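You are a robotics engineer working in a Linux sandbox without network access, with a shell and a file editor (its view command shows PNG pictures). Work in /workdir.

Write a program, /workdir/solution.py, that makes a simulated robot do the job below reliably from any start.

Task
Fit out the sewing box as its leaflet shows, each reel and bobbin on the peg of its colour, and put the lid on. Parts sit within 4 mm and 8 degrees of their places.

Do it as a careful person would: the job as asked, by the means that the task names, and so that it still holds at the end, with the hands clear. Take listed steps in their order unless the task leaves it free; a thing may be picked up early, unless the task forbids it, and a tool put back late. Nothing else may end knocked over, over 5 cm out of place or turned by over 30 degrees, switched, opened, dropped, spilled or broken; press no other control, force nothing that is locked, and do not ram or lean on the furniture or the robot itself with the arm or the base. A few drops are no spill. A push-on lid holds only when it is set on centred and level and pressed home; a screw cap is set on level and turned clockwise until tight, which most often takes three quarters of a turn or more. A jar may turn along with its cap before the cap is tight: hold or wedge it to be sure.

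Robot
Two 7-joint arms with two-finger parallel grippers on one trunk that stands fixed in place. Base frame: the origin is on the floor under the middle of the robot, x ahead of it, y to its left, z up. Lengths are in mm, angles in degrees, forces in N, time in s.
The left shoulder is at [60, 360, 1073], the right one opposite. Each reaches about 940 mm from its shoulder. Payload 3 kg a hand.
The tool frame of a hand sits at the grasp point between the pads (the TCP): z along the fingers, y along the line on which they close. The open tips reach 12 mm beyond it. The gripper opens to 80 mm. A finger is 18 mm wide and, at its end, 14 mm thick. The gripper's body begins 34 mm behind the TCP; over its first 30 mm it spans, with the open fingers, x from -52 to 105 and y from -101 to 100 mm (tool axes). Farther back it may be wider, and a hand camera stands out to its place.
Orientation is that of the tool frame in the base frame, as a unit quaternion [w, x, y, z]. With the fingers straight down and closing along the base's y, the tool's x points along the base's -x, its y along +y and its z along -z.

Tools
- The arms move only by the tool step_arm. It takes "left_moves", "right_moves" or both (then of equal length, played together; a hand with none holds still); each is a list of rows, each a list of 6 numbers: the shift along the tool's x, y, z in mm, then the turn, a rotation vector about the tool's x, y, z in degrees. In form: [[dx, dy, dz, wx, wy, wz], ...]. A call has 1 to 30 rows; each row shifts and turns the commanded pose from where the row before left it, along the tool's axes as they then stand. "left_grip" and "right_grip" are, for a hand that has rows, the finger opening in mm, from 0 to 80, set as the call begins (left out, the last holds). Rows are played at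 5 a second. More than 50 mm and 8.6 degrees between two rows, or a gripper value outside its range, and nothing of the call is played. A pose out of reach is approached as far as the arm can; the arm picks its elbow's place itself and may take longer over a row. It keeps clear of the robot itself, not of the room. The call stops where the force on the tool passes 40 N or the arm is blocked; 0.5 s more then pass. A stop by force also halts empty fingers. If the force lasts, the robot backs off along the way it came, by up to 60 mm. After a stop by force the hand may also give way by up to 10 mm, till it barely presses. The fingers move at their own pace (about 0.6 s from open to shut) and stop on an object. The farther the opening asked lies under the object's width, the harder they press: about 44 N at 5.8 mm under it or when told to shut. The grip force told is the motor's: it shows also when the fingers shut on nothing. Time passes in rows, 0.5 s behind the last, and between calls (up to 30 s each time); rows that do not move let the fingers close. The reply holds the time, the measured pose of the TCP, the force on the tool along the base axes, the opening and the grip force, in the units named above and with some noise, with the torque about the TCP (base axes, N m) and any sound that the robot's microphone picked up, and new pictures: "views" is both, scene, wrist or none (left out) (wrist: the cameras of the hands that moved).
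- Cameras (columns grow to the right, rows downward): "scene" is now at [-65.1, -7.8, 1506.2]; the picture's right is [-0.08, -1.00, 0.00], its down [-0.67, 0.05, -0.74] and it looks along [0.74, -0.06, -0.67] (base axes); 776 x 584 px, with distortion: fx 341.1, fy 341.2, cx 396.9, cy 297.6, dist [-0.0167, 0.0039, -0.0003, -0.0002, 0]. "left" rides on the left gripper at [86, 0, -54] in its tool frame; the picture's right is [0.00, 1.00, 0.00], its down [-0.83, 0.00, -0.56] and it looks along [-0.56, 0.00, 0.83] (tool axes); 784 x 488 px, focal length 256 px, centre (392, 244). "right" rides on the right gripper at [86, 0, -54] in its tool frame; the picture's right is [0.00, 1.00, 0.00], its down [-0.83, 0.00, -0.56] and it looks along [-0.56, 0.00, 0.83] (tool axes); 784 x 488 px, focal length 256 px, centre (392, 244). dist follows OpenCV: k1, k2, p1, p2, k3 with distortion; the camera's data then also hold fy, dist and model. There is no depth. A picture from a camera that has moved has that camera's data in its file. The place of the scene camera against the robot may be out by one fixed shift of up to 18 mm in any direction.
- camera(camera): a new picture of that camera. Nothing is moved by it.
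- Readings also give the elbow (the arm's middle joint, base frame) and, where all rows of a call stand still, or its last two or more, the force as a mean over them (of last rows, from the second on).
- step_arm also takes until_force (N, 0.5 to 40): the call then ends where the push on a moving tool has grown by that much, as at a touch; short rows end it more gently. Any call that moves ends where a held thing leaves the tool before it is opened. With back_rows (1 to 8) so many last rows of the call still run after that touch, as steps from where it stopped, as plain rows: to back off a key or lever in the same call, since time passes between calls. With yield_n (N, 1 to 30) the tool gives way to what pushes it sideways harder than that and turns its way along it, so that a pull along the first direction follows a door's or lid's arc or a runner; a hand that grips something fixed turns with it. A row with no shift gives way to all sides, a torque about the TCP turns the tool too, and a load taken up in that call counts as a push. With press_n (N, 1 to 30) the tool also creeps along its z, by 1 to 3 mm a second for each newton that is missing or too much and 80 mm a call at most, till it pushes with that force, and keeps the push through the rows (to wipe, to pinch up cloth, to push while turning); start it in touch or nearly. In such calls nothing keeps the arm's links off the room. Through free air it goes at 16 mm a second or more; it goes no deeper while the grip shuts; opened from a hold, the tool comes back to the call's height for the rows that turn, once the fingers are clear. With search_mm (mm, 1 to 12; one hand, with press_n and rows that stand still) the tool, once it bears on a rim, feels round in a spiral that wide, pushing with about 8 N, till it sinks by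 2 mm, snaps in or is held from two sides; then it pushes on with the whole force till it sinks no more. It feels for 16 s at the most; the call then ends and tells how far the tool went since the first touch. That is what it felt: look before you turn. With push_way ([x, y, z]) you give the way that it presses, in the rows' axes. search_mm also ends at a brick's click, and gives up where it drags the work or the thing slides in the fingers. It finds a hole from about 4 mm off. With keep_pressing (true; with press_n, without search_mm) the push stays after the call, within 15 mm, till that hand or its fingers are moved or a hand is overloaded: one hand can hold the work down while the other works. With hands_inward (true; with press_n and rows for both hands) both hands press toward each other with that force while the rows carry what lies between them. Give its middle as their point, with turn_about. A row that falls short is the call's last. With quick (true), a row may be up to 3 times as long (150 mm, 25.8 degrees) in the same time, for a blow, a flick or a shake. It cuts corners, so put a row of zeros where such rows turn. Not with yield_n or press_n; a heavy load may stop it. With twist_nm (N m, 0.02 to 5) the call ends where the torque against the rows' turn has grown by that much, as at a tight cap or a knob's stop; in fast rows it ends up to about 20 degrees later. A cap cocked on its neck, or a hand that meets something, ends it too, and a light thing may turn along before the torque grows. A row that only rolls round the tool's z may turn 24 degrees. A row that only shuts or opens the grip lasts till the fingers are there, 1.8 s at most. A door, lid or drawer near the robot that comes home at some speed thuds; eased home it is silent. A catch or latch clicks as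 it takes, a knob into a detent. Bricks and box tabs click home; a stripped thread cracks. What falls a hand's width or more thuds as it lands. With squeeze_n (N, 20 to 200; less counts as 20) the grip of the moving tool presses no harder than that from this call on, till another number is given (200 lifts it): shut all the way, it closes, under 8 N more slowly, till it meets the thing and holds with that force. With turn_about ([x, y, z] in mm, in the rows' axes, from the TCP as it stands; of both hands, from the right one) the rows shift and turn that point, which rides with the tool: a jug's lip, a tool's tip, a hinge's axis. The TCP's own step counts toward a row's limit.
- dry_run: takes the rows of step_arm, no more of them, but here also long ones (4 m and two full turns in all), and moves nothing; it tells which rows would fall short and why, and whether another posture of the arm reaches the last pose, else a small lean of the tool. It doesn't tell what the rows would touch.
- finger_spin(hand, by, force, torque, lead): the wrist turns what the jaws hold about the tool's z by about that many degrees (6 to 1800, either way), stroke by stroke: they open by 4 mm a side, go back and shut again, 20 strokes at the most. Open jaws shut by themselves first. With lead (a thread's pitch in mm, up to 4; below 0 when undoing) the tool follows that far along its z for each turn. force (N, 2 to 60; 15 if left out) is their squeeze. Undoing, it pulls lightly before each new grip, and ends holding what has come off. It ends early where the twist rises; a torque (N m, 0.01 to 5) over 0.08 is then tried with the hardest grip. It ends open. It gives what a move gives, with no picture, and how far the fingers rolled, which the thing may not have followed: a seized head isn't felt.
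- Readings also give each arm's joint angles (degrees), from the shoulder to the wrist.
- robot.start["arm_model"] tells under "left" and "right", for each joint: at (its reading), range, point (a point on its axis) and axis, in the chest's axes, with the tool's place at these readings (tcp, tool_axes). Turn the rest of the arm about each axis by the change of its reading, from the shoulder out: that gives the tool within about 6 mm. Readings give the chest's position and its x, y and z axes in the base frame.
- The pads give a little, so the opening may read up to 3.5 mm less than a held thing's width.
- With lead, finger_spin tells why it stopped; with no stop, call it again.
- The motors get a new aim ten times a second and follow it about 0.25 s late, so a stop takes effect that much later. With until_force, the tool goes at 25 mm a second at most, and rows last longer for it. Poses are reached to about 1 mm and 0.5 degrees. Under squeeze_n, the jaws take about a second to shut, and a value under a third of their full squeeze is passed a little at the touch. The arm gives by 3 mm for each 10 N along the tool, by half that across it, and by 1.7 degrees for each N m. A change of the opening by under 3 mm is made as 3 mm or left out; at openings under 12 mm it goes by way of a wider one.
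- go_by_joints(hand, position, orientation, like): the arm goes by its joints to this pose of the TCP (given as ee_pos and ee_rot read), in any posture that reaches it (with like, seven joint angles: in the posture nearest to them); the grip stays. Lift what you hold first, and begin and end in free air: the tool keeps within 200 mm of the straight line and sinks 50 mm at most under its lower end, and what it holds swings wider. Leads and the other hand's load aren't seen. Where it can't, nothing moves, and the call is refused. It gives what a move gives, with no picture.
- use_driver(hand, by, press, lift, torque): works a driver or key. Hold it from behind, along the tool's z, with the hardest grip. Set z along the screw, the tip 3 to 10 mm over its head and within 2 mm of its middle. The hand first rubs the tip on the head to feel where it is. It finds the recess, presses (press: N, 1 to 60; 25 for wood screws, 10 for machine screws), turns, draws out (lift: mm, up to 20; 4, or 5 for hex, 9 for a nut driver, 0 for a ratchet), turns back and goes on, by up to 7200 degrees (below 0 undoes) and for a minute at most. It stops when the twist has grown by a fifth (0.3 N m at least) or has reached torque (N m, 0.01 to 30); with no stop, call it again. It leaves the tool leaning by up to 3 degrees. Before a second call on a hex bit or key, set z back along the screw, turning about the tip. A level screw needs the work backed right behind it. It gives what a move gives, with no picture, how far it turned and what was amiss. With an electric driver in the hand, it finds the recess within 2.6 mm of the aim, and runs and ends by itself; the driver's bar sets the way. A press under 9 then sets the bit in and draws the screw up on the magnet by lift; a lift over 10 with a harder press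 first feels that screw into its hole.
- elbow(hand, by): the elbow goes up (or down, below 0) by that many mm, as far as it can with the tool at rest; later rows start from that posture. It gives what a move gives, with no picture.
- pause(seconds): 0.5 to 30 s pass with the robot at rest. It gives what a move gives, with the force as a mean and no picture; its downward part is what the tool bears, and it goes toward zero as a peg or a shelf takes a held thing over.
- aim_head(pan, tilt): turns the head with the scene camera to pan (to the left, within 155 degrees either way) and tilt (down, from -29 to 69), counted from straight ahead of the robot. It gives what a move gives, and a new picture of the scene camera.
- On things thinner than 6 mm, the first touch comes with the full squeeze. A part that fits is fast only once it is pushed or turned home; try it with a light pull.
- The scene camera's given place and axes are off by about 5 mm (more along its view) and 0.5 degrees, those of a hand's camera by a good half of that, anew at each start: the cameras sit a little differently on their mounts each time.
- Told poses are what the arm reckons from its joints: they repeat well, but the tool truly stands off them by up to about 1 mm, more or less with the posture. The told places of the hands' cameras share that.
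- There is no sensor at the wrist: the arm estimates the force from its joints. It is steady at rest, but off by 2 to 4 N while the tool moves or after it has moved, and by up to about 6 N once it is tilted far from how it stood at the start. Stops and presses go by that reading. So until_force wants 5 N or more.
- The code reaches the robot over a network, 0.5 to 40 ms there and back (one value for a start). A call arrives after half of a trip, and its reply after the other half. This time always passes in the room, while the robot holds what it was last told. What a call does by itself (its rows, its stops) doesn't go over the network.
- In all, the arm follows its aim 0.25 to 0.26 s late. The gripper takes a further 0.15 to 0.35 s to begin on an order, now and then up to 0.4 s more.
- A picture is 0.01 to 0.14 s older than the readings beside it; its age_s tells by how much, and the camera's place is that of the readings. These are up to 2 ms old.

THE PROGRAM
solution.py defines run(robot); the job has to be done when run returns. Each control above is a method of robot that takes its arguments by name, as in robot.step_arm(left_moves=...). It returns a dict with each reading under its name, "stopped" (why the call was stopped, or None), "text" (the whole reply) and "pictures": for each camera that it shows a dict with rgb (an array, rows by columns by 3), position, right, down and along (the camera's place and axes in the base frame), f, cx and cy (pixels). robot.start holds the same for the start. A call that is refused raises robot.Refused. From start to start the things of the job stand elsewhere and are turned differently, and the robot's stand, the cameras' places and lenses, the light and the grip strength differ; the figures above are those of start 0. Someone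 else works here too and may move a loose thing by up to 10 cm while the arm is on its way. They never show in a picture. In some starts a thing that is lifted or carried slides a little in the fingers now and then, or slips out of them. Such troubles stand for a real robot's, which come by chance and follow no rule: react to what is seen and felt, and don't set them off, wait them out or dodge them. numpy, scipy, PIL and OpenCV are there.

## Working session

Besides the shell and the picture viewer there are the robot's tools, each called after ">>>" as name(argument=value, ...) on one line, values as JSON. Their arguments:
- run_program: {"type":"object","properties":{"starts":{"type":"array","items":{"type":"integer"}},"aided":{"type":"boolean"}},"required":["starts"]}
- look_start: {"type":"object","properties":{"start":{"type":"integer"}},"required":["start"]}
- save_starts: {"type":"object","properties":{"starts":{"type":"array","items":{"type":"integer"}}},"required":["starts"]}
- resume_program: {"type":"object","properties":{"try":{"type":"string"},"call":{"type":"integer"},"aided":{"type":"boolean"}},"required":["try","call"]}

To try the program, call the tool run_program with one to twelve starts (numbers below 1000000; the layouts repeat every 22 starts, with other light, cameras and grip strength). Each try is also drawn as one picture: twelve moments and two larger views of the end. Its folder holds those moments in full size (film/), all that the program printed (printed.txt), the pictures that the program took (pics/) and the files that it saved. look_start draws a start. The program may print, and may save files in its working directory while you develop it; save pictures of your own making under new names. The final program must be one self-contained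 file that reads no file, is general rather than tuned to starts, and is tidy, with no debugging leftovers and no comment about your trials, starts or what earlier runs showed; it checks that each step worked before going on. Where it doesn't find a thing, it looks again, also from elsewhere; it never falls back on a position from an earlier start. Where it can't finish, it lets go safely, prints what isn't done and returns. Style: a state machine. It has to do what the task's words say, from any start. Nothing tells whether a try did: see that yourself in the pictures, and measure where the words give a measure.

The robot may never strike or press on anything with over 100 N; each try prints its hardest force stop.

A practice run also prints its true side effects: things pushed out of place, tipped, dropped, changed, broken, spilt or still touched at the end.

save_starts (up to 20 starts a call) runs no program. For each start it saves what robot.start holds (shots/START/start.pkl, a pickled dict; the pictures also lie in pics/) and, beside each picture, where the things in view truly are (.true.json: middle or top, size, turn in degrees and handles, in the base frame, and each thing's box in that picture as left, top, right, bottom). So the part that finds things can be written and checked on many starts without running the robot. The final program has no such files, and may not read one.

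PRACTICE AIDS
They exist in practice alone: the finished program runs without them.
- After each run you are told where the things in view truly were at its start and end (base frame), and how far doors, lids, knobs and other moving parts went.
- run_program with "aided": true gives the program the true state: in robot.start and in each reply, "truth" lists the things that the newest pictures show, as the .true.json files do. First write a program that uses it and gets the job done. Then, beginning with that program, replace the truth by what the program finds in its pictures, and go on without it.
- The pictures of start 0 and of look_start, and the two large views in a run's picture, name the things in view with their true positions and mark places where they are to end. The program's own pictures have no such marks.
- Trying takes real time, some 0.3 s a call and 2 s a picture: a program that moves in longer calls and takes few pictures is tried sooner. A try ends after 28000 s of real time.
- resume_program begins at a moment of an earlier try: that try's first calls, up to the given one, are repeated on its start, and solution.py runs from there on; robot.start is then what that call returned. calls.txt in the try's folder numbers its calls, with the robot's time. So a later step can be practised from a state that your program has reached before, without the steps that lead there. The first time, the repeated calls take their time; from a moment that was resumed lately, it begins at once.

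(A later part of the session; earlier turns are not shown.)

```bash
cd /workdir; cat src/p5_arm.py src/p6_planning.py
```

```text
# ---------------------------------------------------------------- the arms

DOWN = np.diag([-1.0, 1.0, -1.0, 1.0])
STILL = [0.0] * 6
REACH = 716.0


def tool_pose(point, yaw, tilt):
    """The fingers point down and lean by the tilt toward the heading yaw; a positive tilt lowers the camera."""
    return pose(*point, yaw) @ screw([0, 0, 0, 0, -tilt, 0]) @ DOWN


def angles_of(tools):
    """The yaw and the tilt of tool poses."""
    across, way = tools[..., :3, 1], tools[..., :3, 2]
    return (np.degrees(np.arctan2(-across[..., 0], across[..., 1])),
            np.degrees(np.arctan2(way[..., 0] * across[..., 1] - way[..., 1] * across[..., 0], -way[..., 2])))


def raised(T, height):
    return pose(z=height) @ T


def camera_pose(picture):
    T = np.eye(4)
    T[:3, :3] = Rotation.from_matrix(np.array([picture['right'], picture['down'], picture['along']]).T).as_matrix()
    T[:3, 3] = picture['position']
    return T


class Arm:
    def __init__(self, robot, side):
        self.robot, self.side, self.sign = robot, side, 1 if side == 'left' else -1
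        self.shoulder = np.array([60.0, 360.0 * self.sign, 1073.0])
        self.home = tool_pose((450, 420 * self.sign, 1050), 0, 0)
        self.read(robot.start)
        self.aim = self.pose.copy()
        self.mount = self.told_mount = inverse(self.pose) @ camera_pose(robot.start['pictures'][side])

    def read(self, reply):
        self.pose = pose(*reply[self.side + '_ee_pos'])
        self.pose[:3, :3] = Rotation.from_quat(np.roll(reply[self.side + '_ee_rot'], -1)).as_matrix()
        self.opening, self.stopped = reply[self.side + '_opening'], reply.get('stopped')

    def stretch(self, tools):
        """How far from the shoulder the wrist has to go."""
        way = tools[..., :3, 2]
        wrist = tools[..., :3, 3] - 207 * way - self.shoulder
        along = (wrist * way).sum(-1)
        return np.hypot(along, np.sqrt(norm(wrist) ** 2 - along ** 2) - 88)

    def bearing(self, points):
        offset = points - self.shoulder
        return np.degrees(np.arctan2(offset[..., 1], offset[..., 0]))

    def twist(self, tools):
        """How far the last joint has to stand from the middle of its range."""
        return wrap(angles_of(tools)[0] - self.bearing(tools[..., :3, 3]) + 45 * self.sign)

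    def strain(self, tools):
        """The cost of holding these poses; infinite where the arm cannot."""
        stretch, twist = self.stretch(tools), np.abs(self.twist(tools))
        return np.where((stretch < REACH) & (twist < 145), np.maximum(stretch - 695, 0) ** 2 / 70 + twist / 200, np.inf)

    def path(self, goal):
        """Poses from here to the goal that stay within reach and turn the wrist the way it can go."""
        ends = np.array([self.pose, goal])
        points, tilts, twists = ends[:, :3, 3], angles_of(ends)[1], self.twist(ends)
        count = int(max(norm(points[1] - points[0]) / 20, np.ptp(tilts) / 5, np.ptp(twists) / 5)) + 1
        poses = []
        for share in np.arange(1, count) / count:
            point, tilt, twist = (a + share * (b - a) for a, b in (points, tilts, twists))
            tool = tool_pose(point, twist + self.bearing(point) - 45 * self.sign, tilt)
            while self.stretch(tool) > max(REACH - 8, *self.stretch(ends)):
                tool[:2, 3] += 0.005 * (self.shoulder - point)[:2]
            poses.append(tool)
        return np.array([self.pose, *poses, goal])

    def step(self, rows, opening=None, **options):
        options[self.side + '_moves'] = rows
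        if opening is not None:
            options[self.side + '_grip'] = float(np.clip(opening, 0, 80))
        reply = self.robot.step_arm(**options)
        self.read(reply)
        for row in rows:
            self.aim = self.aim @ screw(row)
        miss = inverse(self.aim) @ self.pose
        trust = 1.0 if self.stopped or 'out of reach' in reply['text'] else 0.25
        self.aim = self.aim @ screw(trust * np.r_[miss[:3, 3], rotation_of(miss)])
        return reply

    def follow(self, poses, stride=25.0, **options):
        """Goes through the poses in straight lines. Tells whether nothing stopped the arm."""
        rows, at = [], self.aim
        for goal in poses:
            turn, shift = rotation_of(inverse(at) @ goal), goal[:3, 3] - at[:3, 3]
            count = int(max(norm(shift) / stride, norm(turn) / 7)) + 1
            for k in range(count):
                axes = (at @ screw([0, 0, 0, *(turn * k / count)]))[:3, :3]
                rows.append((np.r_[shift @ axes, turn] / count).tolist())
            at = goal
        rows.append(STILL)
        for first in range(0, len(rows), 30):
            self.step(rows[first:first + 30], **options)
            if self.stopped:
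                return False
        return True

    def grip(self, opening, **options):
        self.step([STILL] * 6, opening, **options)

    def look(self):
        picture = self.step([STILL], views='wrist')['pictures'][self.side]
        self.pose[:3, :3] = camera_pose(picture)[:3, :3] @ self.told_mount[:3, :3].T
        hand = Thing('hand', hand_solids(round(self.opening)), self.pose.copy())
        return View(picture, self.pose @ self.mount, hand)

    def calibrate(self, views):
        """Finds how the camera sits on the hand from the open fingers in its views, and corrects these."""
        hand = Thing('hand', hand_solids(80), pose(z=5000))
        copies = [copy.copy(view) for view in views]
        for view in copies:
            view.camera, view.hand = hand.pose @ self.mount, hand
        if fit(hand, copies, [], np.diag([3, 3, 3, 0.2, 0.2, 0.2]), 1.5, copies[0].camera[:3, 3]) > 0.3:
            self.mount = inverse(hand.pose) @ copies[0].camera
        for view in views:
            view.camera = view.hand.pose @ self.mount


# ---------------------------------------------------------------- choosing grips

@dataclasses.dataclass
class Step:
    """A step of the leaflet: where the part belongs and how it may be held."""
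    receiver: str
    seat: np.ndarray          # the part's pose on the receiver
    entry: float              # how far over its seat the part meets the receiver
    fall: float               # how far over its seat it may be let go
    width: float              # between the fingers
    heights: tuple            # of the grip over the part's foot, the best first
    symmetry: int = 10        # the least turn that leaves the part as it was
    headings: tuple = (0,)    # of the hand on the part
    offsets: tuple = (0,)     # of the grip along the part
    squeeze: float = 200.0
    press: float = 0.0        # the force that sends it home

    def holds(self, part):
        """The tool poses in the part's frame, and what each costs. A toppled part may be taken from any side."""
        sides, heights, tilts = (0,), self.heights, range(-45, 31, 5)
        if not part.upright:
            sides, tilts = range(-8, 9, 4), range(-180, 180, 5)
            if part.round:
                heights = sorted(np.arange(4, part.size[2] - 2, 4), key=lambda z: abs(z - 0.65 * part.size[2]))
        choices = np.array(list(itertools.product(sides, self.offsets, heights, self.headings, tilts)), float)
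        side, offset, height = choices.T[:3]
        costs = 0.5 * np.abs(side) + 0.08 * np.abs(offset) + 0.3 * np.abs(height - heights[0])
        return np.array([pose(0, y, z, yaw) @ tool_pose((x, 0, 0), 0, tilt) for x, y, z, yaw, tilt in choices]), costs

    def variants(self, T):
        return np.array([T @ pose(yaw=yaw) for yaw in range(0, 360, self.symmetry)])


def leaflet():
    anyhow, along, depth = tuple(range(0, 360, 10)), (90, -90), LIP_TOP - FLOOR
    steps = {'long divider': Step('box', pose(CROSS_X, 0, FLOOR), depth, 0, 5, (22, 25), 180, along,
                                  tuple(range(-90, 91, 15)))}
    for name, y in (('first short divider', GROOVE_Y), ('second short divider', -GROOVE_Y)):
        steps[name] = Step('box', pose(-19.7, y, FLOOR, 90), depth, 0, 5, (22, 25), 360, along, (-20, -10, 0, 10, 20))
    steps['rack'] = Step('box', pose(RACK_X, 0, FLOOR), depth, 0, 16, (53, 57), 360, anyhow)
    for colour, y in PEGS.items():
        steps[colour + ' reel'] = Step('rack', pose(0, y, BOARD), 52, 28, 24, (28, 32, 36))
    for colour, y in PEGS.items():
        steps[colour + ' bobbin'] = Step('rack', pose(0, y, BOARD + 36), 16, 6, 19.5, (14, 15.5, 17))
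    steps['needle case'] = Step('rack', pose(0, -POST_Y, BOARD - SOCKET), SOCKET, 2, 16, (42, 47, 52))
    steps['thimble'] = Step('rack', pose(0, POST_Y, 28), 13, 8, 18, (15, 17, 19))
    steps['pincushion'] = Step('box', pose(-26.5, 77, FLOOR), depth, 18, 53, (28, 31), squeeze=20)
    steps['tape measure'] = Step('box', pose(-26.5, 0, FLOOR), depth, 18, 52, (24, 21), 360, anyhow)
    steps['button tin'] = Step('box', pose(-26.5, -77, FLOOR), depth, 18, 54, (29, 26))
    steps['lid'] = Step('box', pose(0, 0, WALL_TOP), 5, 0, 23, (71, 74), 180, anyhow, press=18)
    return steps


MAP = tuple(int(cells * CELL) for cells in CELLS)
MARGINS = {2: 9.0, 4: 2.5, 7: 0.0}      # room around the hand, and what it costs to have no more
SLACKS = (10, 5)                        # how much wider than a part the fingers open


@functools.cache
def hand_skin(opening):
    """Points on the hand in the tool frame, its body taken a little larger than it is."""
    points = np.vstack([solid.skin(4.0) for solid in hand_solids(opening)[:-1]])
    points[points[:, 2] < -30, 2] += 3
    return thinned(points, 3.0)


def paint(heights, corners, value):
    outline = cv2.convexHull(np.rint((corners[:, 1::-1] - CORNER[::-1]) * 16).astype(np.int32))
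    cv2.fillConvexPoly(heights, outline, value, shift=4)


def ground_map(corners, table):
    """A map, in cells of 1 mm, of the height that the hand keeps to: the table among the job's things, higher
    around them, where other things may lie, and a steep bank behind them, where the leaflet stands."""
    outside = np.ones(MAP, np.uint8)
    paint(outside, corners, 0)
    bank = 2.5 * (cv2.distanceTransform(outside, cv2.DIST_L2, 5) - 32)
    behind = np.minimum.accumulate(outside, axis=0) == 0
    behind[:int(np.percentile(corners[:, 0], 90) - CORNER[0])] = False
    return (table + 1.5 + np.clip(bank, 0, np.where(behind, 250, 30))).astype(np.float32)


def relief(things, ground, margin):
    """A map of the height that just clears the ground and all things within the margin."""
    heights = np.zeros_like(ground)
    hulls = [apply(thing.pose, solid.corners) for thing in things for solid in thing.solids]
    for corners in sorted(hulls, key=lambda corners: corners[:, 2].max()):
        paint(heights, corners, float(corners[:, 2].max() + 2))
    return np.maximum(ground, cv2.dilate(heights, cv2.getStructuringElement(cv2.MORPH_ELLIPSE, (2 * margin + 1,) * 2)))


def rise_needed(heights, tools, points):
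    """How much higher than each of the tool poses the points ride clear of a relief."""
    rises = []
    for tool in tools:
        spots = apply(tool, points)
        cells = np.clip(np.rint(spots[:, :2] - CORNER).astype(int), 0, np.array(heights.shape) - 1)
        rises.append((heights[cells[:, 0], cells[:, 1]] - spots[:, 2]).max())
    return np.array(rises)


def rate_poses(tools, arms, reliefs, points, fall=0.0):
    """For tool poses reached from above: the cost for each arm, and how far short of each the hand has to stop."""
    flat = tools.reshape(-1, 4, 4)
    roll = np.abs(flat[:, 2, 1])
    strains = np.array([arm.strain(flat) for arm in arms]) + ((angles_of(flat)[1] + 8) / 31) ** 2 + 30 * roll
    costs, rises = np.full(len(flat), np.inf), np.zeros(len(flat))
    left = np.flatnonzero(np.isfinite(strains.min(0)) & (roll < 0.2) & (flat[:, 2, 2] < -0.5))
    for margin, heights in reliefs.items():
        rise = np.maximum(rise_needed(heights, flat[left], points), 0)
        left, rise = left[rise <= fall], rise[rise <= fall]
        cost = MARGINS[margin] + 0.25 * rise
        better = cost < costs[left]
        costs[left[better]], rises[left[better]] = cost[better], rise[better]
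    return (strains + costs).reshape(len(arms), *tools.shape[:-2]), rises.reshape(tools.shape[:-2])


@dataclasses.dataclass
class Plan:
    cost: float
    arm: Arm
    start: np.ndarray         # the part's pose now and where it is to go, each turned to suit the grip
    goal: np.ndarray
    hold: np.ndarray          # the tool's pose in the part's frame
    opening: int
    fall: float


def plan_move(part, step, goal, fall, others, arms, ground):
    """The cheapest way to take the part and set it at the goal with a hand clear of all else, or None."""
    holds, hold_costs = step.holds(part)
    starts, goals = step.variants(part.pose), step.variants(goal)
    reliefs = {margin: relief(others, ground, margin) for margin in MARGINS}
    own = relief([part], ground, 0)
    around = {margin: np.maximum(heights, own) for margin, heights in reliefs.items()}
    for opening in (round(step.width + slack) for slack in SLACKS):
        pick_costs, _ = rate_poses(starts[:, None] @ holds, arms, around, hand_skin(opening))
        usable = np.flatnonzero(np.isfinite(pick_costs.min((0, 1))))
        place_costs, rises = rate_poses(goals[:, None] @ holds[usable], arms, reliefs, hand_skin(opening), fall)
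        totals = pick_costs[..., usable].min(1) + place_costs.min(1) + hold_costs[usable]
        if np.isfinite(totals.min(initial=np.inf)):
            arm, k = np.unravel_index(totals.argmin(), totals.shape)
            start, end = pick_costs[arm, :, usable[k]].argmin(), place_costs[arm, :, k].argmin()
            return Plan(totals[arm, k], arms[arm], starts[start], goals[end], holds[usable[k]], opening, rises[end, k])
    return None


def free_spots(part, rest, others, ground, wish):
    """Poses for the part, lying as the rest tells, on bare table: those with room and near the wished place first."""
    points = thinned(apply(rest, part.skin) * (1, 1, 0), 4.0) + (0, 0, ground.min())
    spots = np.array([pose(*(wish[:2] + way)) for way in itertools.product(range(-60, 121, 10), range(-250, 251, 10))])
    costs = np.full(len(spots), np.inf)
    edge = cv2.dilate(ground, np.ones((61, 61)))
    for margin, cost in ((6, 200), (15, 100), (35, 0)):
        costs[rise_needed(relief(others, edge, margin), spots, points) < 1] = cost
    costs += norm(spots[:, :2, 3] - wish[:2])
    while np.isfinite(costs.min()):
        spot = spots[costs.argmin()]
        yield spot @ rest
        costs[norm(spots[:, :2, 3] - spot[:2, 3]) < 40] = np.inf
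```

```bash
cd /workdir; cat src/p7_job.py
```

```text
# ---------------------------------------------------------------- the job

TABLE_GUESS = 740.0
SURVEY = ((645, 280, 965, 0), (765, 330, 925, 0), (700, 340, 925, -45), (703, 68, 925, -15))
SECOND_SURVEY = ((620, 130, 940, 30), (760, 180, 900, -10), (680, 450, 920, 15), (560, 200, 900, -20))
CLOSE_SURVEY = ((-20, 70, -25), (40, 0, 0), (-20, -70, 25))
SEARCH_ORDER = ('box', 'lid', 'rack', 'holder', 'button tin', 'tape measure', 'pincushion', 'needle case',
                *(colour + ' reel' for colour in PEGS), 'thimble', *(colour + ' bobbin' for colour in PEGS))
SEEN = 0.42           # the share of its outline that shows a thing to be there
SEATED = 3.3          # how far any corner of a part may be from its place
DRAW_LIMIT = 42.0     # how far the box may be drawn toward the robot
NUDGES = ((0, 0), (0.9, 0), (-0.9, 0), (0, 0.9), (0, -0.9))
TRIES = 10


class Slipped(Exception):
    """The part has left the fingers."""


class Hindered(Exception):
    """Something has stopped the arm on its way."""


class Job:
    """The state machine: each state is a method that gives the next state."""

    def __init__(self, robot):
        self.arms = [Arm(robot, 'left'), Arm(robot, 'right')]
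        self.models = {name: Thing(name, solids) for name, solids in catalogue().items()}
        self.steps = leaflet()
        self.things, self.fitted, self.tries = {}, [], collections.Counter()
        self.table, self.ground = TABLE_GUESS, np.full(MAP, TABLE_GUESS + 80, np.float32)
        self.box_start = self.extent = None
        self.arm = self.part = self.step = self.plan = self.receiver = self.seat = None
        self.hold = self.first_hold = self.first_sight = None

    # ------------------------------------------------------------ what is where

    def others(self, *things):
        names = [thing.name for thing in things]
        return [thing for name, thing in self.things.items() if name not in names]

    def assembly(self):
        return [self.things[name] for name in ('box', *self.fitted)]

    def seat_of(self, part):
        step = self.steps[part.name]
        return self.things[step.receiver].pose @ step.seat

    def map_ground(self):
        corners = np.vstack([thing.corners() for thing in self.others()])
        self.extent = corners if self.extent is None else np.vstack([self.extent, corners])
        self.ground = ground_map(self.extent, self.table)

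    def room_to_draw(self):
        """How far the box can still be drawn toward the robot, and the thing that it then comes up to."""
        box, loose = self.things['box'], self.others(*self.assembly())
        left = int(DRAW_LIMIT - norm((box.place - self.box_start)[:2]))
        for distance in range(left):
            points = apply(pose(-distance - 1) @ box.pose, box.skin)
            points = points[points[:, 0] < points[:, 0].min() + 15]
            for thing in loose:
                if gap(points, [thing]) < 6:
                    return distance, thing
        return max(left, 0), None

    def plan_for(self, part, goal, fall=0.0):
        return plan_move(part, self.steps[part.name], goal, fall, self.others(part), self.arms, self.ground)

    def plan_fitting(self, part):
        return self.plan_for(part, self.seat_of(part), self.steps[part.name].fall)

    def spots_for(self, part, turn, yaw, count):
        """Free places in front of the box for the part, turned over and round by these angles."""
        drawn_box = self.things['box'].at(self.things['box'].pose.copy())
        drawn_box.pose[0, 3] = self.box_start[0] - DRAW_LIMIT
        spots = free_spots(part, pose(yaw=yaw) @ part.rest(turn, self.table), self.others(part) + [drawn_box],
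                           self.ground, apply(drawn_box.pose, (-130, 0, 0)))
        return list(itertools.islice(spots, count))

    def relays(self, part):
        """Places on the table from where the part is nearer to being fitted: upright, else on its side."""
        for spot in self.spots_for(part, 0, yaw_of(part.pose), 4):
            if self.plan_fitting(part.at(spot)):
                yield spot
        if not part.upright:
            upright = self.spots_for(part, 0, 0, 1)
            for yaw in range(0, 360, 45):
                for spot in self.spots_for(part, 90, yaw, 2):
                    if any(self.plan_for(part.at(spot), goal) for goal in upright) or self.plan_fitting(part.at(spot)):
                        yield spot

    # ------------------------------------------------------------ moving

    def holding(self):
        return 0.6 * self.step.width - 1 < self.arm.opening < self.step.width + 4

    def mind_part(self):
        if self.hold is not None:
            self.part.pose = self.arm.pose @ inverse(self.hold)
            if not self.holding():
                raise Slipped

    def move(self, *poses, **options):
        """Tells whether nothing stopped the arm."""
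        free = self.arm.follow(poses, **options)
        self.mind_part()
        return free

    def use(self, arm):
        if self.arm not in (None, arm):
            self.travel(self.arm.home, 80)
        self.arm = arm

    def travel(self, goal, opening=None):
        """Goes up, over whatever stands in the way, and down to the goal."""
        arm = self.arm
        path, points = arm.path(goal), hand_skin(round(max(arm.opening, opening or 0)))
        if self.hold is None:
            heights = relief(self.others(), np.maximum(self.ground, self.table + 40), 15) + 15
        else:
            heights = relief(self.others(self.part), self.ground, 15) + 10
            points = np.vstack([points, apply(inverse(self.hold), self.part.skin)])
        levels = ndimage.maximum_filter1d(path[:, 2, 3] + rise_needed(heights, path, points), 5)
        levels = np.minimum(np.maximum.accumulate(levels), np.maximum.accumulate(levels[::-1])[::-1])
        path[:, 2, 3] = np.maximum(path[:, 2, 3], levels)
        if not ((path[0, 2, 3] < arm.pose[2, 3] + 1 or self.move(path[0], stride=15))
                and self.move(*path[1:], opening=opening)
                and (path[-1, 2, 3] < goal[2, 3] + 1 or self.move(goal, until_force=12))):
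            raise Hindered

    def tool_at(self, height):
        """The tool pose that holds the part this far over where it is to go."""
        return raised((self.receiver.pose @ self.seat if self.receiver else self.plan.goal) @ self.hold, height)

    def entry(self):
        return self.step.entry if self.receiver else 8.0

    # ------------------------------------------------------------ looking

    def look(self):
        view = self.arm.look()
        self.mind_part()
        return view

    def look_around(self, arm, viewpoints):
        self.use(arm)
        views = []
        for x, y, z, yaw in viewpoints:
            self.travel(tool_pose((x, y * arm.sign, z), yaw * arm.sign, 0), 80)
            views.append(self.look())
        return views

    def locate(self, thing, views, shift, rise=0.0):
        """Corrects where a thing is, and with a part of the box all that is in it. Tells whether it is seen."""
        trial = thing.at(thing.pose)
        if fit(trial, views, self.others(), thing.freedoms(shift, rise)) < SEEN:
            return False
        change = trial.pose @ inverse(thing.pose)
        for moved in self.assembly() if thing in self.assembly() else [thing]:
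            moved.pose = change @ moved.pose
        return True

    def sits(self, part, views):
        """Tells whether the part is seen at its place."""
        self.locate(self.things[self.steps[part.name].receiver], views, 1, 1)
        seated = part.at(self.seat_of(part))
        trial = part.at(seated.pose)
        support = fit(trial, views, self.others(), part.freedoms(1.5, 1.5, min(120 / part.size.max(), 2)))
        return support > SEEN and norm(trial.corners() - seated.corners()).max() < SEATED

    def enter(self, name, at, views):
        """Takes note of a thing that has been found."""
        thing = self.things[name] = self.models[name].at(at)
        near = nearest_views(views, thing.place)
        if name == 'box':
            self.locate(thing, near, 2, 4)
            self.table = thing.pose[2, 3]
        elif name == 'tape measure':
            thing.pose = at @ pose(yaw=tab_heading(thing, near))
        elif name == 'holder':
            thing.solids = holder_solids(False)
            for divider, x in SLOTS.items():
                self.things[divider] = self.models[divider].at(at @ pose(x, 0, SLOT_FLOOR))

    def find_all(self, views):
        """Searches the views for all things, standing on the table. Gives the names of those that are not found."""
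        self.things = {}
        for name in SEARCH_ORDER:
            model = self.models[name]
            support, at = search(model, views, self.others(), model.rest(0, self.table))
            if support > 0.5:
                self.enter(name, at, views)
        return [name for name in SEARCH_ORDER if name not in self.things]

    def find_again(self, name, views):
        """Searches the views for a part, lying any way on the table or in the box, or caught over its place."""
        part, others = self.things[name], self.others(self.things[name])
        best = (0.0, None)
        for level, turn in itertools.product((0, FLOOR, FLOOR + BOARD), (0, 90, 180) if part.round else (0, 90, -90)):
            if best[0] < 0.75:
                support, at = search(part, views, others, part.rest(turn, self.table + level))
                best = max(best, (support - 0.03 * bool(turn), at), key=lambda found: found[0])
        if best[0] < 0.75:
            heights = np.linspace(0, self.steps[name].entry, 5)
            for at in [best[1], part.pose, *(raised(self.seat_of(part), height) for height in heights)][best[1] is None:]:
                trial = part.at(at)
                near = nearest_views(views, trial.place)
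                support = fit(trial, near, others, part.freedoms(4, 4, min(500 / part.size.max(), 12)), 1.5)
                best = max(best, (support - 0.1, trial.pose), key=lambda found: found[0])
        if best[0] > SEEN:
            self.enter(name, best[1], views)
        return best[0] > SEEN

    def sight_in_hand(self, view, slide):
        """Fits the held part to the view, beginning where this slide would have left it. Gives the share of its
        outline that is seen, and its pose in the tool frame."""
        tool, across = self.arm.pose, self.arm.pose[:3, 1]
        trial = self.part.at(slide @ tool @ inverse(self.first_hold))
        along, spin = np.cross(across, (0, 0, 1)), 0.0 if trial.round and trial.upright else 0.5
        freedoms = [(0, 0, 1.5, 0, 0, 0), (*0.4 * along, 0, 0, 0), (*0.3 * across, 0, 0, 0),
                    (0, 0, 0, *1.5 * across), (0, 0, 0, *0.4 * along), (0, 0, 0, 0, 0, spin)]
        return fit(trial, [view], self.others(), freedoms, 1.5, tool[:3, 3]), inverse(tool) @ trial.pose

    def follow_slide(self, view):
        """Takes note of how the part has moved between the fingers."""
        support, sight = self.sight_in_hand(view, np.eye(4))
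        if support < 0.75 * self.first_sight[0]:
            tool = self.arm.pose
            swing = min(1500 / norm(self.part.corners() - tool[:3, 3]).max(), 20)
            slides = [screw([0, 0, -sink, *angle * tool[:3, 1]], tool[:3, 3])
                      for sink in (0, 4, 8) for angle in np.linspace(-swing, swing, 7)]
            best = max((self.sight_in_hand(view, slide) for slide in slides), key=lambda found: found[0])
            if best[0] > support + 0.15:
                support, sight = best
        if support > 0.5 * self.first_sight[0]:
            self.hold = self.first_hold @ self.first_sight[1] @ inverse(sight)
            self.mind_part()

    # ------------------------------------------------------------ states

    def survey(self):
        for self.arm in self.arms:
            self.travel(self.arm.home, 80)
        self.arm, views = None, []
        for arm in self.arms:
            views += self.look_around(arm, SURVEY)
            arm.calibrate(views[-len(SURVEY):])
        missing = self.find_all(views)
        if missing:
            for arm in self.arms[::-1]:
                views += self.look_around(arm, SECOND_SURVEY)
            missing = self.find_all(views)
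        if missing:
            return self.give_up(f'not found: {", ".join(missing)}')
        self.box_start = self.things['box'].place
        self.map_ground()
        return self.choose

    def choose(self):
        name = next((name for name in self.steps if name not in self.fitted), None)
        if name is None:
            return self.finish
        if 'thimble' not in self.fitted and self.tries['draw'] < 5 and self.room_to_draw()[0] >= 6:
            return self.draw_box
        self.tries[name] += 1
        if self.tries[name] > TRIES:
            return self.give_up(f'the {name} would not go in')
        self.part, self.step = self.things[name], self.steps[name]
        self.receiver, self.plan = self.things[self.step.receiver], self.plan_fitting(self.part)
        return self.approach if self.plan else self.make_way

    def make_way(self):
        """No one grip takes the part to its place: sets it, or else what is in the way, down in front of the box."""
        wanted = self.part
        loose = sorted(self.others(wanted, *self.assembly()), key=lambda thing: norm(thing.place - wanted.place))
        for part in (wanted, self.room_to_draw()[1], *loose[:2]):
            if part and part.name in self.steps:
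                for spot in self.relays(part) if part is wanted else self.spots_for(part, 0, yaw_of(part.pose), 4):
                    self.plan = self.plan_for(part, spot)
                    if self.plan:
                        self.part, self.step, self.receiver = part, self.steps[part.name], None
                        return self.approach
        return self.give_up(f'no grip takes the {wanted.name} to its place')

    def draw_box(self):
        """Hooks the fingers behind the front wall and draws the box closer, so that the hands reach all of it."""
        self.tries['draw'] += 1
        box, distance, points = self.things['box'], self.room_to_draw()[0], hand_skin(30)
        hooks = np.array([tool_pose((-45, 0, LIP_TOP + 5), yaw, tilt) for yaw in (0, 180) for tilt in range(-20, 21, 5)])
        costs = np.abs(angles_of(hooks)[1]) / 5
        for things, shift in ((self.others(), 0), (self.others(*self.assembly()), distance + 10)):
            reliefs = {margin: relief(things, self.ground, margin) for margin in MARGINS}
            costs = costs + rate_poses(pose(-shift) @ box.pose @ hooks, self.arms, reliefs, points)[0]
        if np.isinf(costs.min()):
            return self.choose
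        arm, k = np.unravel_index(costs.argmin(), costs.shape)
        fingers = apply(hooks[k], points)
        play = fingers[fingers[:, 2] < LIP_TOP, 0].min() + INSIDE[0]
        self.use(self.arms[arm])
        self.travel(raised(box.pose @ hooks[k], 70), 30)
        if self.locate(box, [self.look()], 2, 1) and self.move(box.pose @ hooks[k], until_force=8):
            start = self.arm.pose
            self.move(pose(-distance - play) @ start, stride=4, until_force=20)
            for thing in self.assembly():
                thing.pose = pose(min(self.arm.pose[0, 3] - start[0, 3] + play, 0)) @ thing.pose
            self.move(pose(4) @ self.arm.pose)
        self.move(raised(self.arm.pose, 80))
        self.locate(box, [self.look()], 3, 1)
        return self.choose

    def approach(self):
        """Comes down on the part, and looks twice on the way."""
        part, hold = self.part, self.plan.hold
        part.pose = self.plan.start
        self.use(self.plan.arm)
        self.travel(raised(part.pose @ hold, 80), self.plan.opening)
        views = [self.look()]
        if not self.locate(part, views, 3):
            return self.search_again
        above = np.clip(part.corners()[:, 2].max() + 16 - (part.pose @ hold)[2, 3], 10, 35)
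        if not self.move(raised(part.pose @ hold, above), until_force=10):
            return self.back_off
        views.append(self.look())
        if not (self.locate(part.at(part.pose), views[-1:], 1) and self.locate(part, views, 1, 1)):
            return self.back_off
        self.move(raised(part.pose @ hold, above - 3))
        self.move(part.pose @ hold, stride=3, until_force=8)
        return self.grasp if norm(self.arm.pose[:3, 3] - (part.pose @ hold)[:3, 3]) < 3 else self.back_off

    def back_off(self):
        self.hold = None
        self.move(raised(self.arm.pose, 60), stride=10)
        return self.search_again

    def grasp(self):
        part, arm = self.part, self.arm
        arm.grip(0, squeeze_n=self.step.squeeze)
        if not self.holding():
            arm.grip(self.plan.opening)
            return self.back_off
        view, across = self.look(), arm.pose[:3, 1]
        part.pose = pose(*across * (across @ (arm.pose[:3, 3] - (part.pose @ self.plan.hold)[:3, 3]))) @ part.pose
        fit(part, [view], self.others(), [(*0.4 * across, 0, 0, 0), *part.freedoms(0.3)], pivot=arm.pose[:3, 3])
        self.plan.start = part.pose
        self.hold = self.first_hold = inverse(part.pose) @ arm.pose
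        self.first_sight = self.sight_in_hand(view, np.eye(4))
        self.seat = inverse(self.receiver.pose) @ self.plan.goal if self.receiver else None
        return self.carry

    def carry(self):
        self.move(raised(self.arm.pose, 15), stride=4)
        self.travel(self.tool_at(self.entry() + 40))
        self.tries['align'] = 0
        return self.align

    def align(self):
        """Looks from two heights, and brings the part just over its place."""
        self.tries['align'] += 1
        views = []
        for height, shift in ((40, 2), (6, 0.7)):
            self.move(self.tool_at(self.entry() + height), stride=10, until_force=10)
            views.append(self.look())
            self.follow_slide(views[-1])
            if self.receiver:
                self.locate(self.receiver, views, shift, 1)
        return self.insert

    def insert(self):
        """Lowers the part by feel. Where it catches, tries again a little to each side."""
        arm, fall, height = self.arm, self.plan.fall, self.entry() + 3
        for x, y in NUDGES:
            nudge = pose(*apply(pose(yaw=angles_of(arm.pose)[0]), (x, y, 0)))
            self.move(nudge @ self.tool_at(height))
            slow = max(min(self.entry(), height) - 10, fall)
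            if self.move(nudge @ self.tool_at(slow), stride=1.5, until_force=7):
                self.move(nudge @ self.tool_at(fall - 1), stride=2.5, until_force=7)
            short = arm.pose[2, 3] - self.tool_at(fall)[2, 3]
            if short < 2.5 or not self.receiver and self.tries['align'] > 1:
                return self.release
            self.move(raised(arm.pose, 3))
            height = fall + short + 3
        self.move(raised(arm.pose, self.entry() + 6 - min(height, self.entry())), stride=3)
        return self.align if self.tries['align'] < 2 else self.put_back

    def put_back(self):
        """The part will not go in as it is held: takes it back to where it stood, for a new grip."""
        self.receiver, self.plan.goal, self.plan.fall = None, self.plan.start, 0.0
        return self.carry

    def release(self):
        arm = self.arm
        if self.receiver and self.step.press:
            self.move(raised(arm.pose, -8), stride=1.5, until_force=self.step.press)
            self.move(raised(arm.pose, 0.5))
        self.part.pose = self.tool_at(0) @ inverse(self.hold)
        self.hold = None
        arm.grip(self.plan.opening)
        self.move(raised(arm.pose, 30), stride=5)
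        self.move(raised(arm.pose, 45), opening=80)
        return self.check

    def check(self):
        views = [self.look()]
        if not self.receiver:
            return self.choose if self.locate(self.part, views, 2) else self.search_again
        return self.accept if self.sits(self.part, views) else self.search_again

    def accept(self):
        self.part.pose = self.seat_of(self.part)
        self.fitted.append(self.part.name)
        return self.choose

    def search_again(self):
        """The part is not where it was thought to be: looks around there, then all over the table."""
        part, spot = self.part, self.part.place
        arm = self.arms[int(spot[1] < 0)] if abs(spot[1]) > 100 else self.arm
        x, y = np.clip(spot[0], 600, 750), spot[1] * arm.sign
        views = self.look_around(arm, [(x + dx, y + dy, 900, yaw) for dx, dy, yaw in CLOSE_SURVEY])
        for thing in self.others(part, *self.assembly()[1:]):
            if norm(thing.place - spot) < 130 and not self.locate(thing, nearest_views(views, thing.place), 2):
                if thing.name in self.steps:
                    self.find_again(thing.name, views)
        for viewpoints in (SURVEY, SECOND_SURVEY, None):
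            if self.receiver and self.sits(part, nearest_views(views, self.seat_of(part)[:3, 3])):
                return self.accept
            if self.find_again(part.name, views):
                self.map_ground()
                return self.choose
            for arm in self.arms if viewpoints else ():
                views += self.look_around(arm, viewpoints)
        return self.give_up(f'not found: {part.name}')

    def retreat(self):
        """Something unforeseen has stopped the arm: lifts the hand clear, and begins the step anew."""
        self.tries['retreat'] += 1
        if self.tries['retreat'] > 4 or self.extent is None:
            return self.give_up('the arm is hindered')
        self.move(raised(self.arm.pose, 50), stride=10)
        return self.choose if self.hold is None else self.put_back

    def give_up(self, reason):
        print(f'Stopped, {reason}. Not done: {", ".join(name for name in self.steps if name not in self.fitted)}.')
        return self.finish

    def finish(self):
        """Sets down whatever is still held, and takes the hand away."""
        arm = self.arm
        if self.hold is not None:
            self.hold = None
            arm.follow([raised(arm.pose, self.table + 12 - arm.pose[2, 3])], 5, until_force=6)
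            arm.grip(self.plan.opening)
            arm.follow([raised(arm.pose, 60)], 10)
        with contextlib.suppress(Hindered):
            self.travel(arm.home, 80)

    def advance(self, state):
        """Runs a state and gives the next one, which is a recovery if the state is cut short."""
        try:
            return state()
        except Slipped:
            return self.back_off
        except (Hindered, self.arms[0].robot.Refused):
            return None if state == self.finish else self.retreat


def run(robot):
    job = Job(robot)
    state = job.survey
    while state:
        state = job.advance(state)
```

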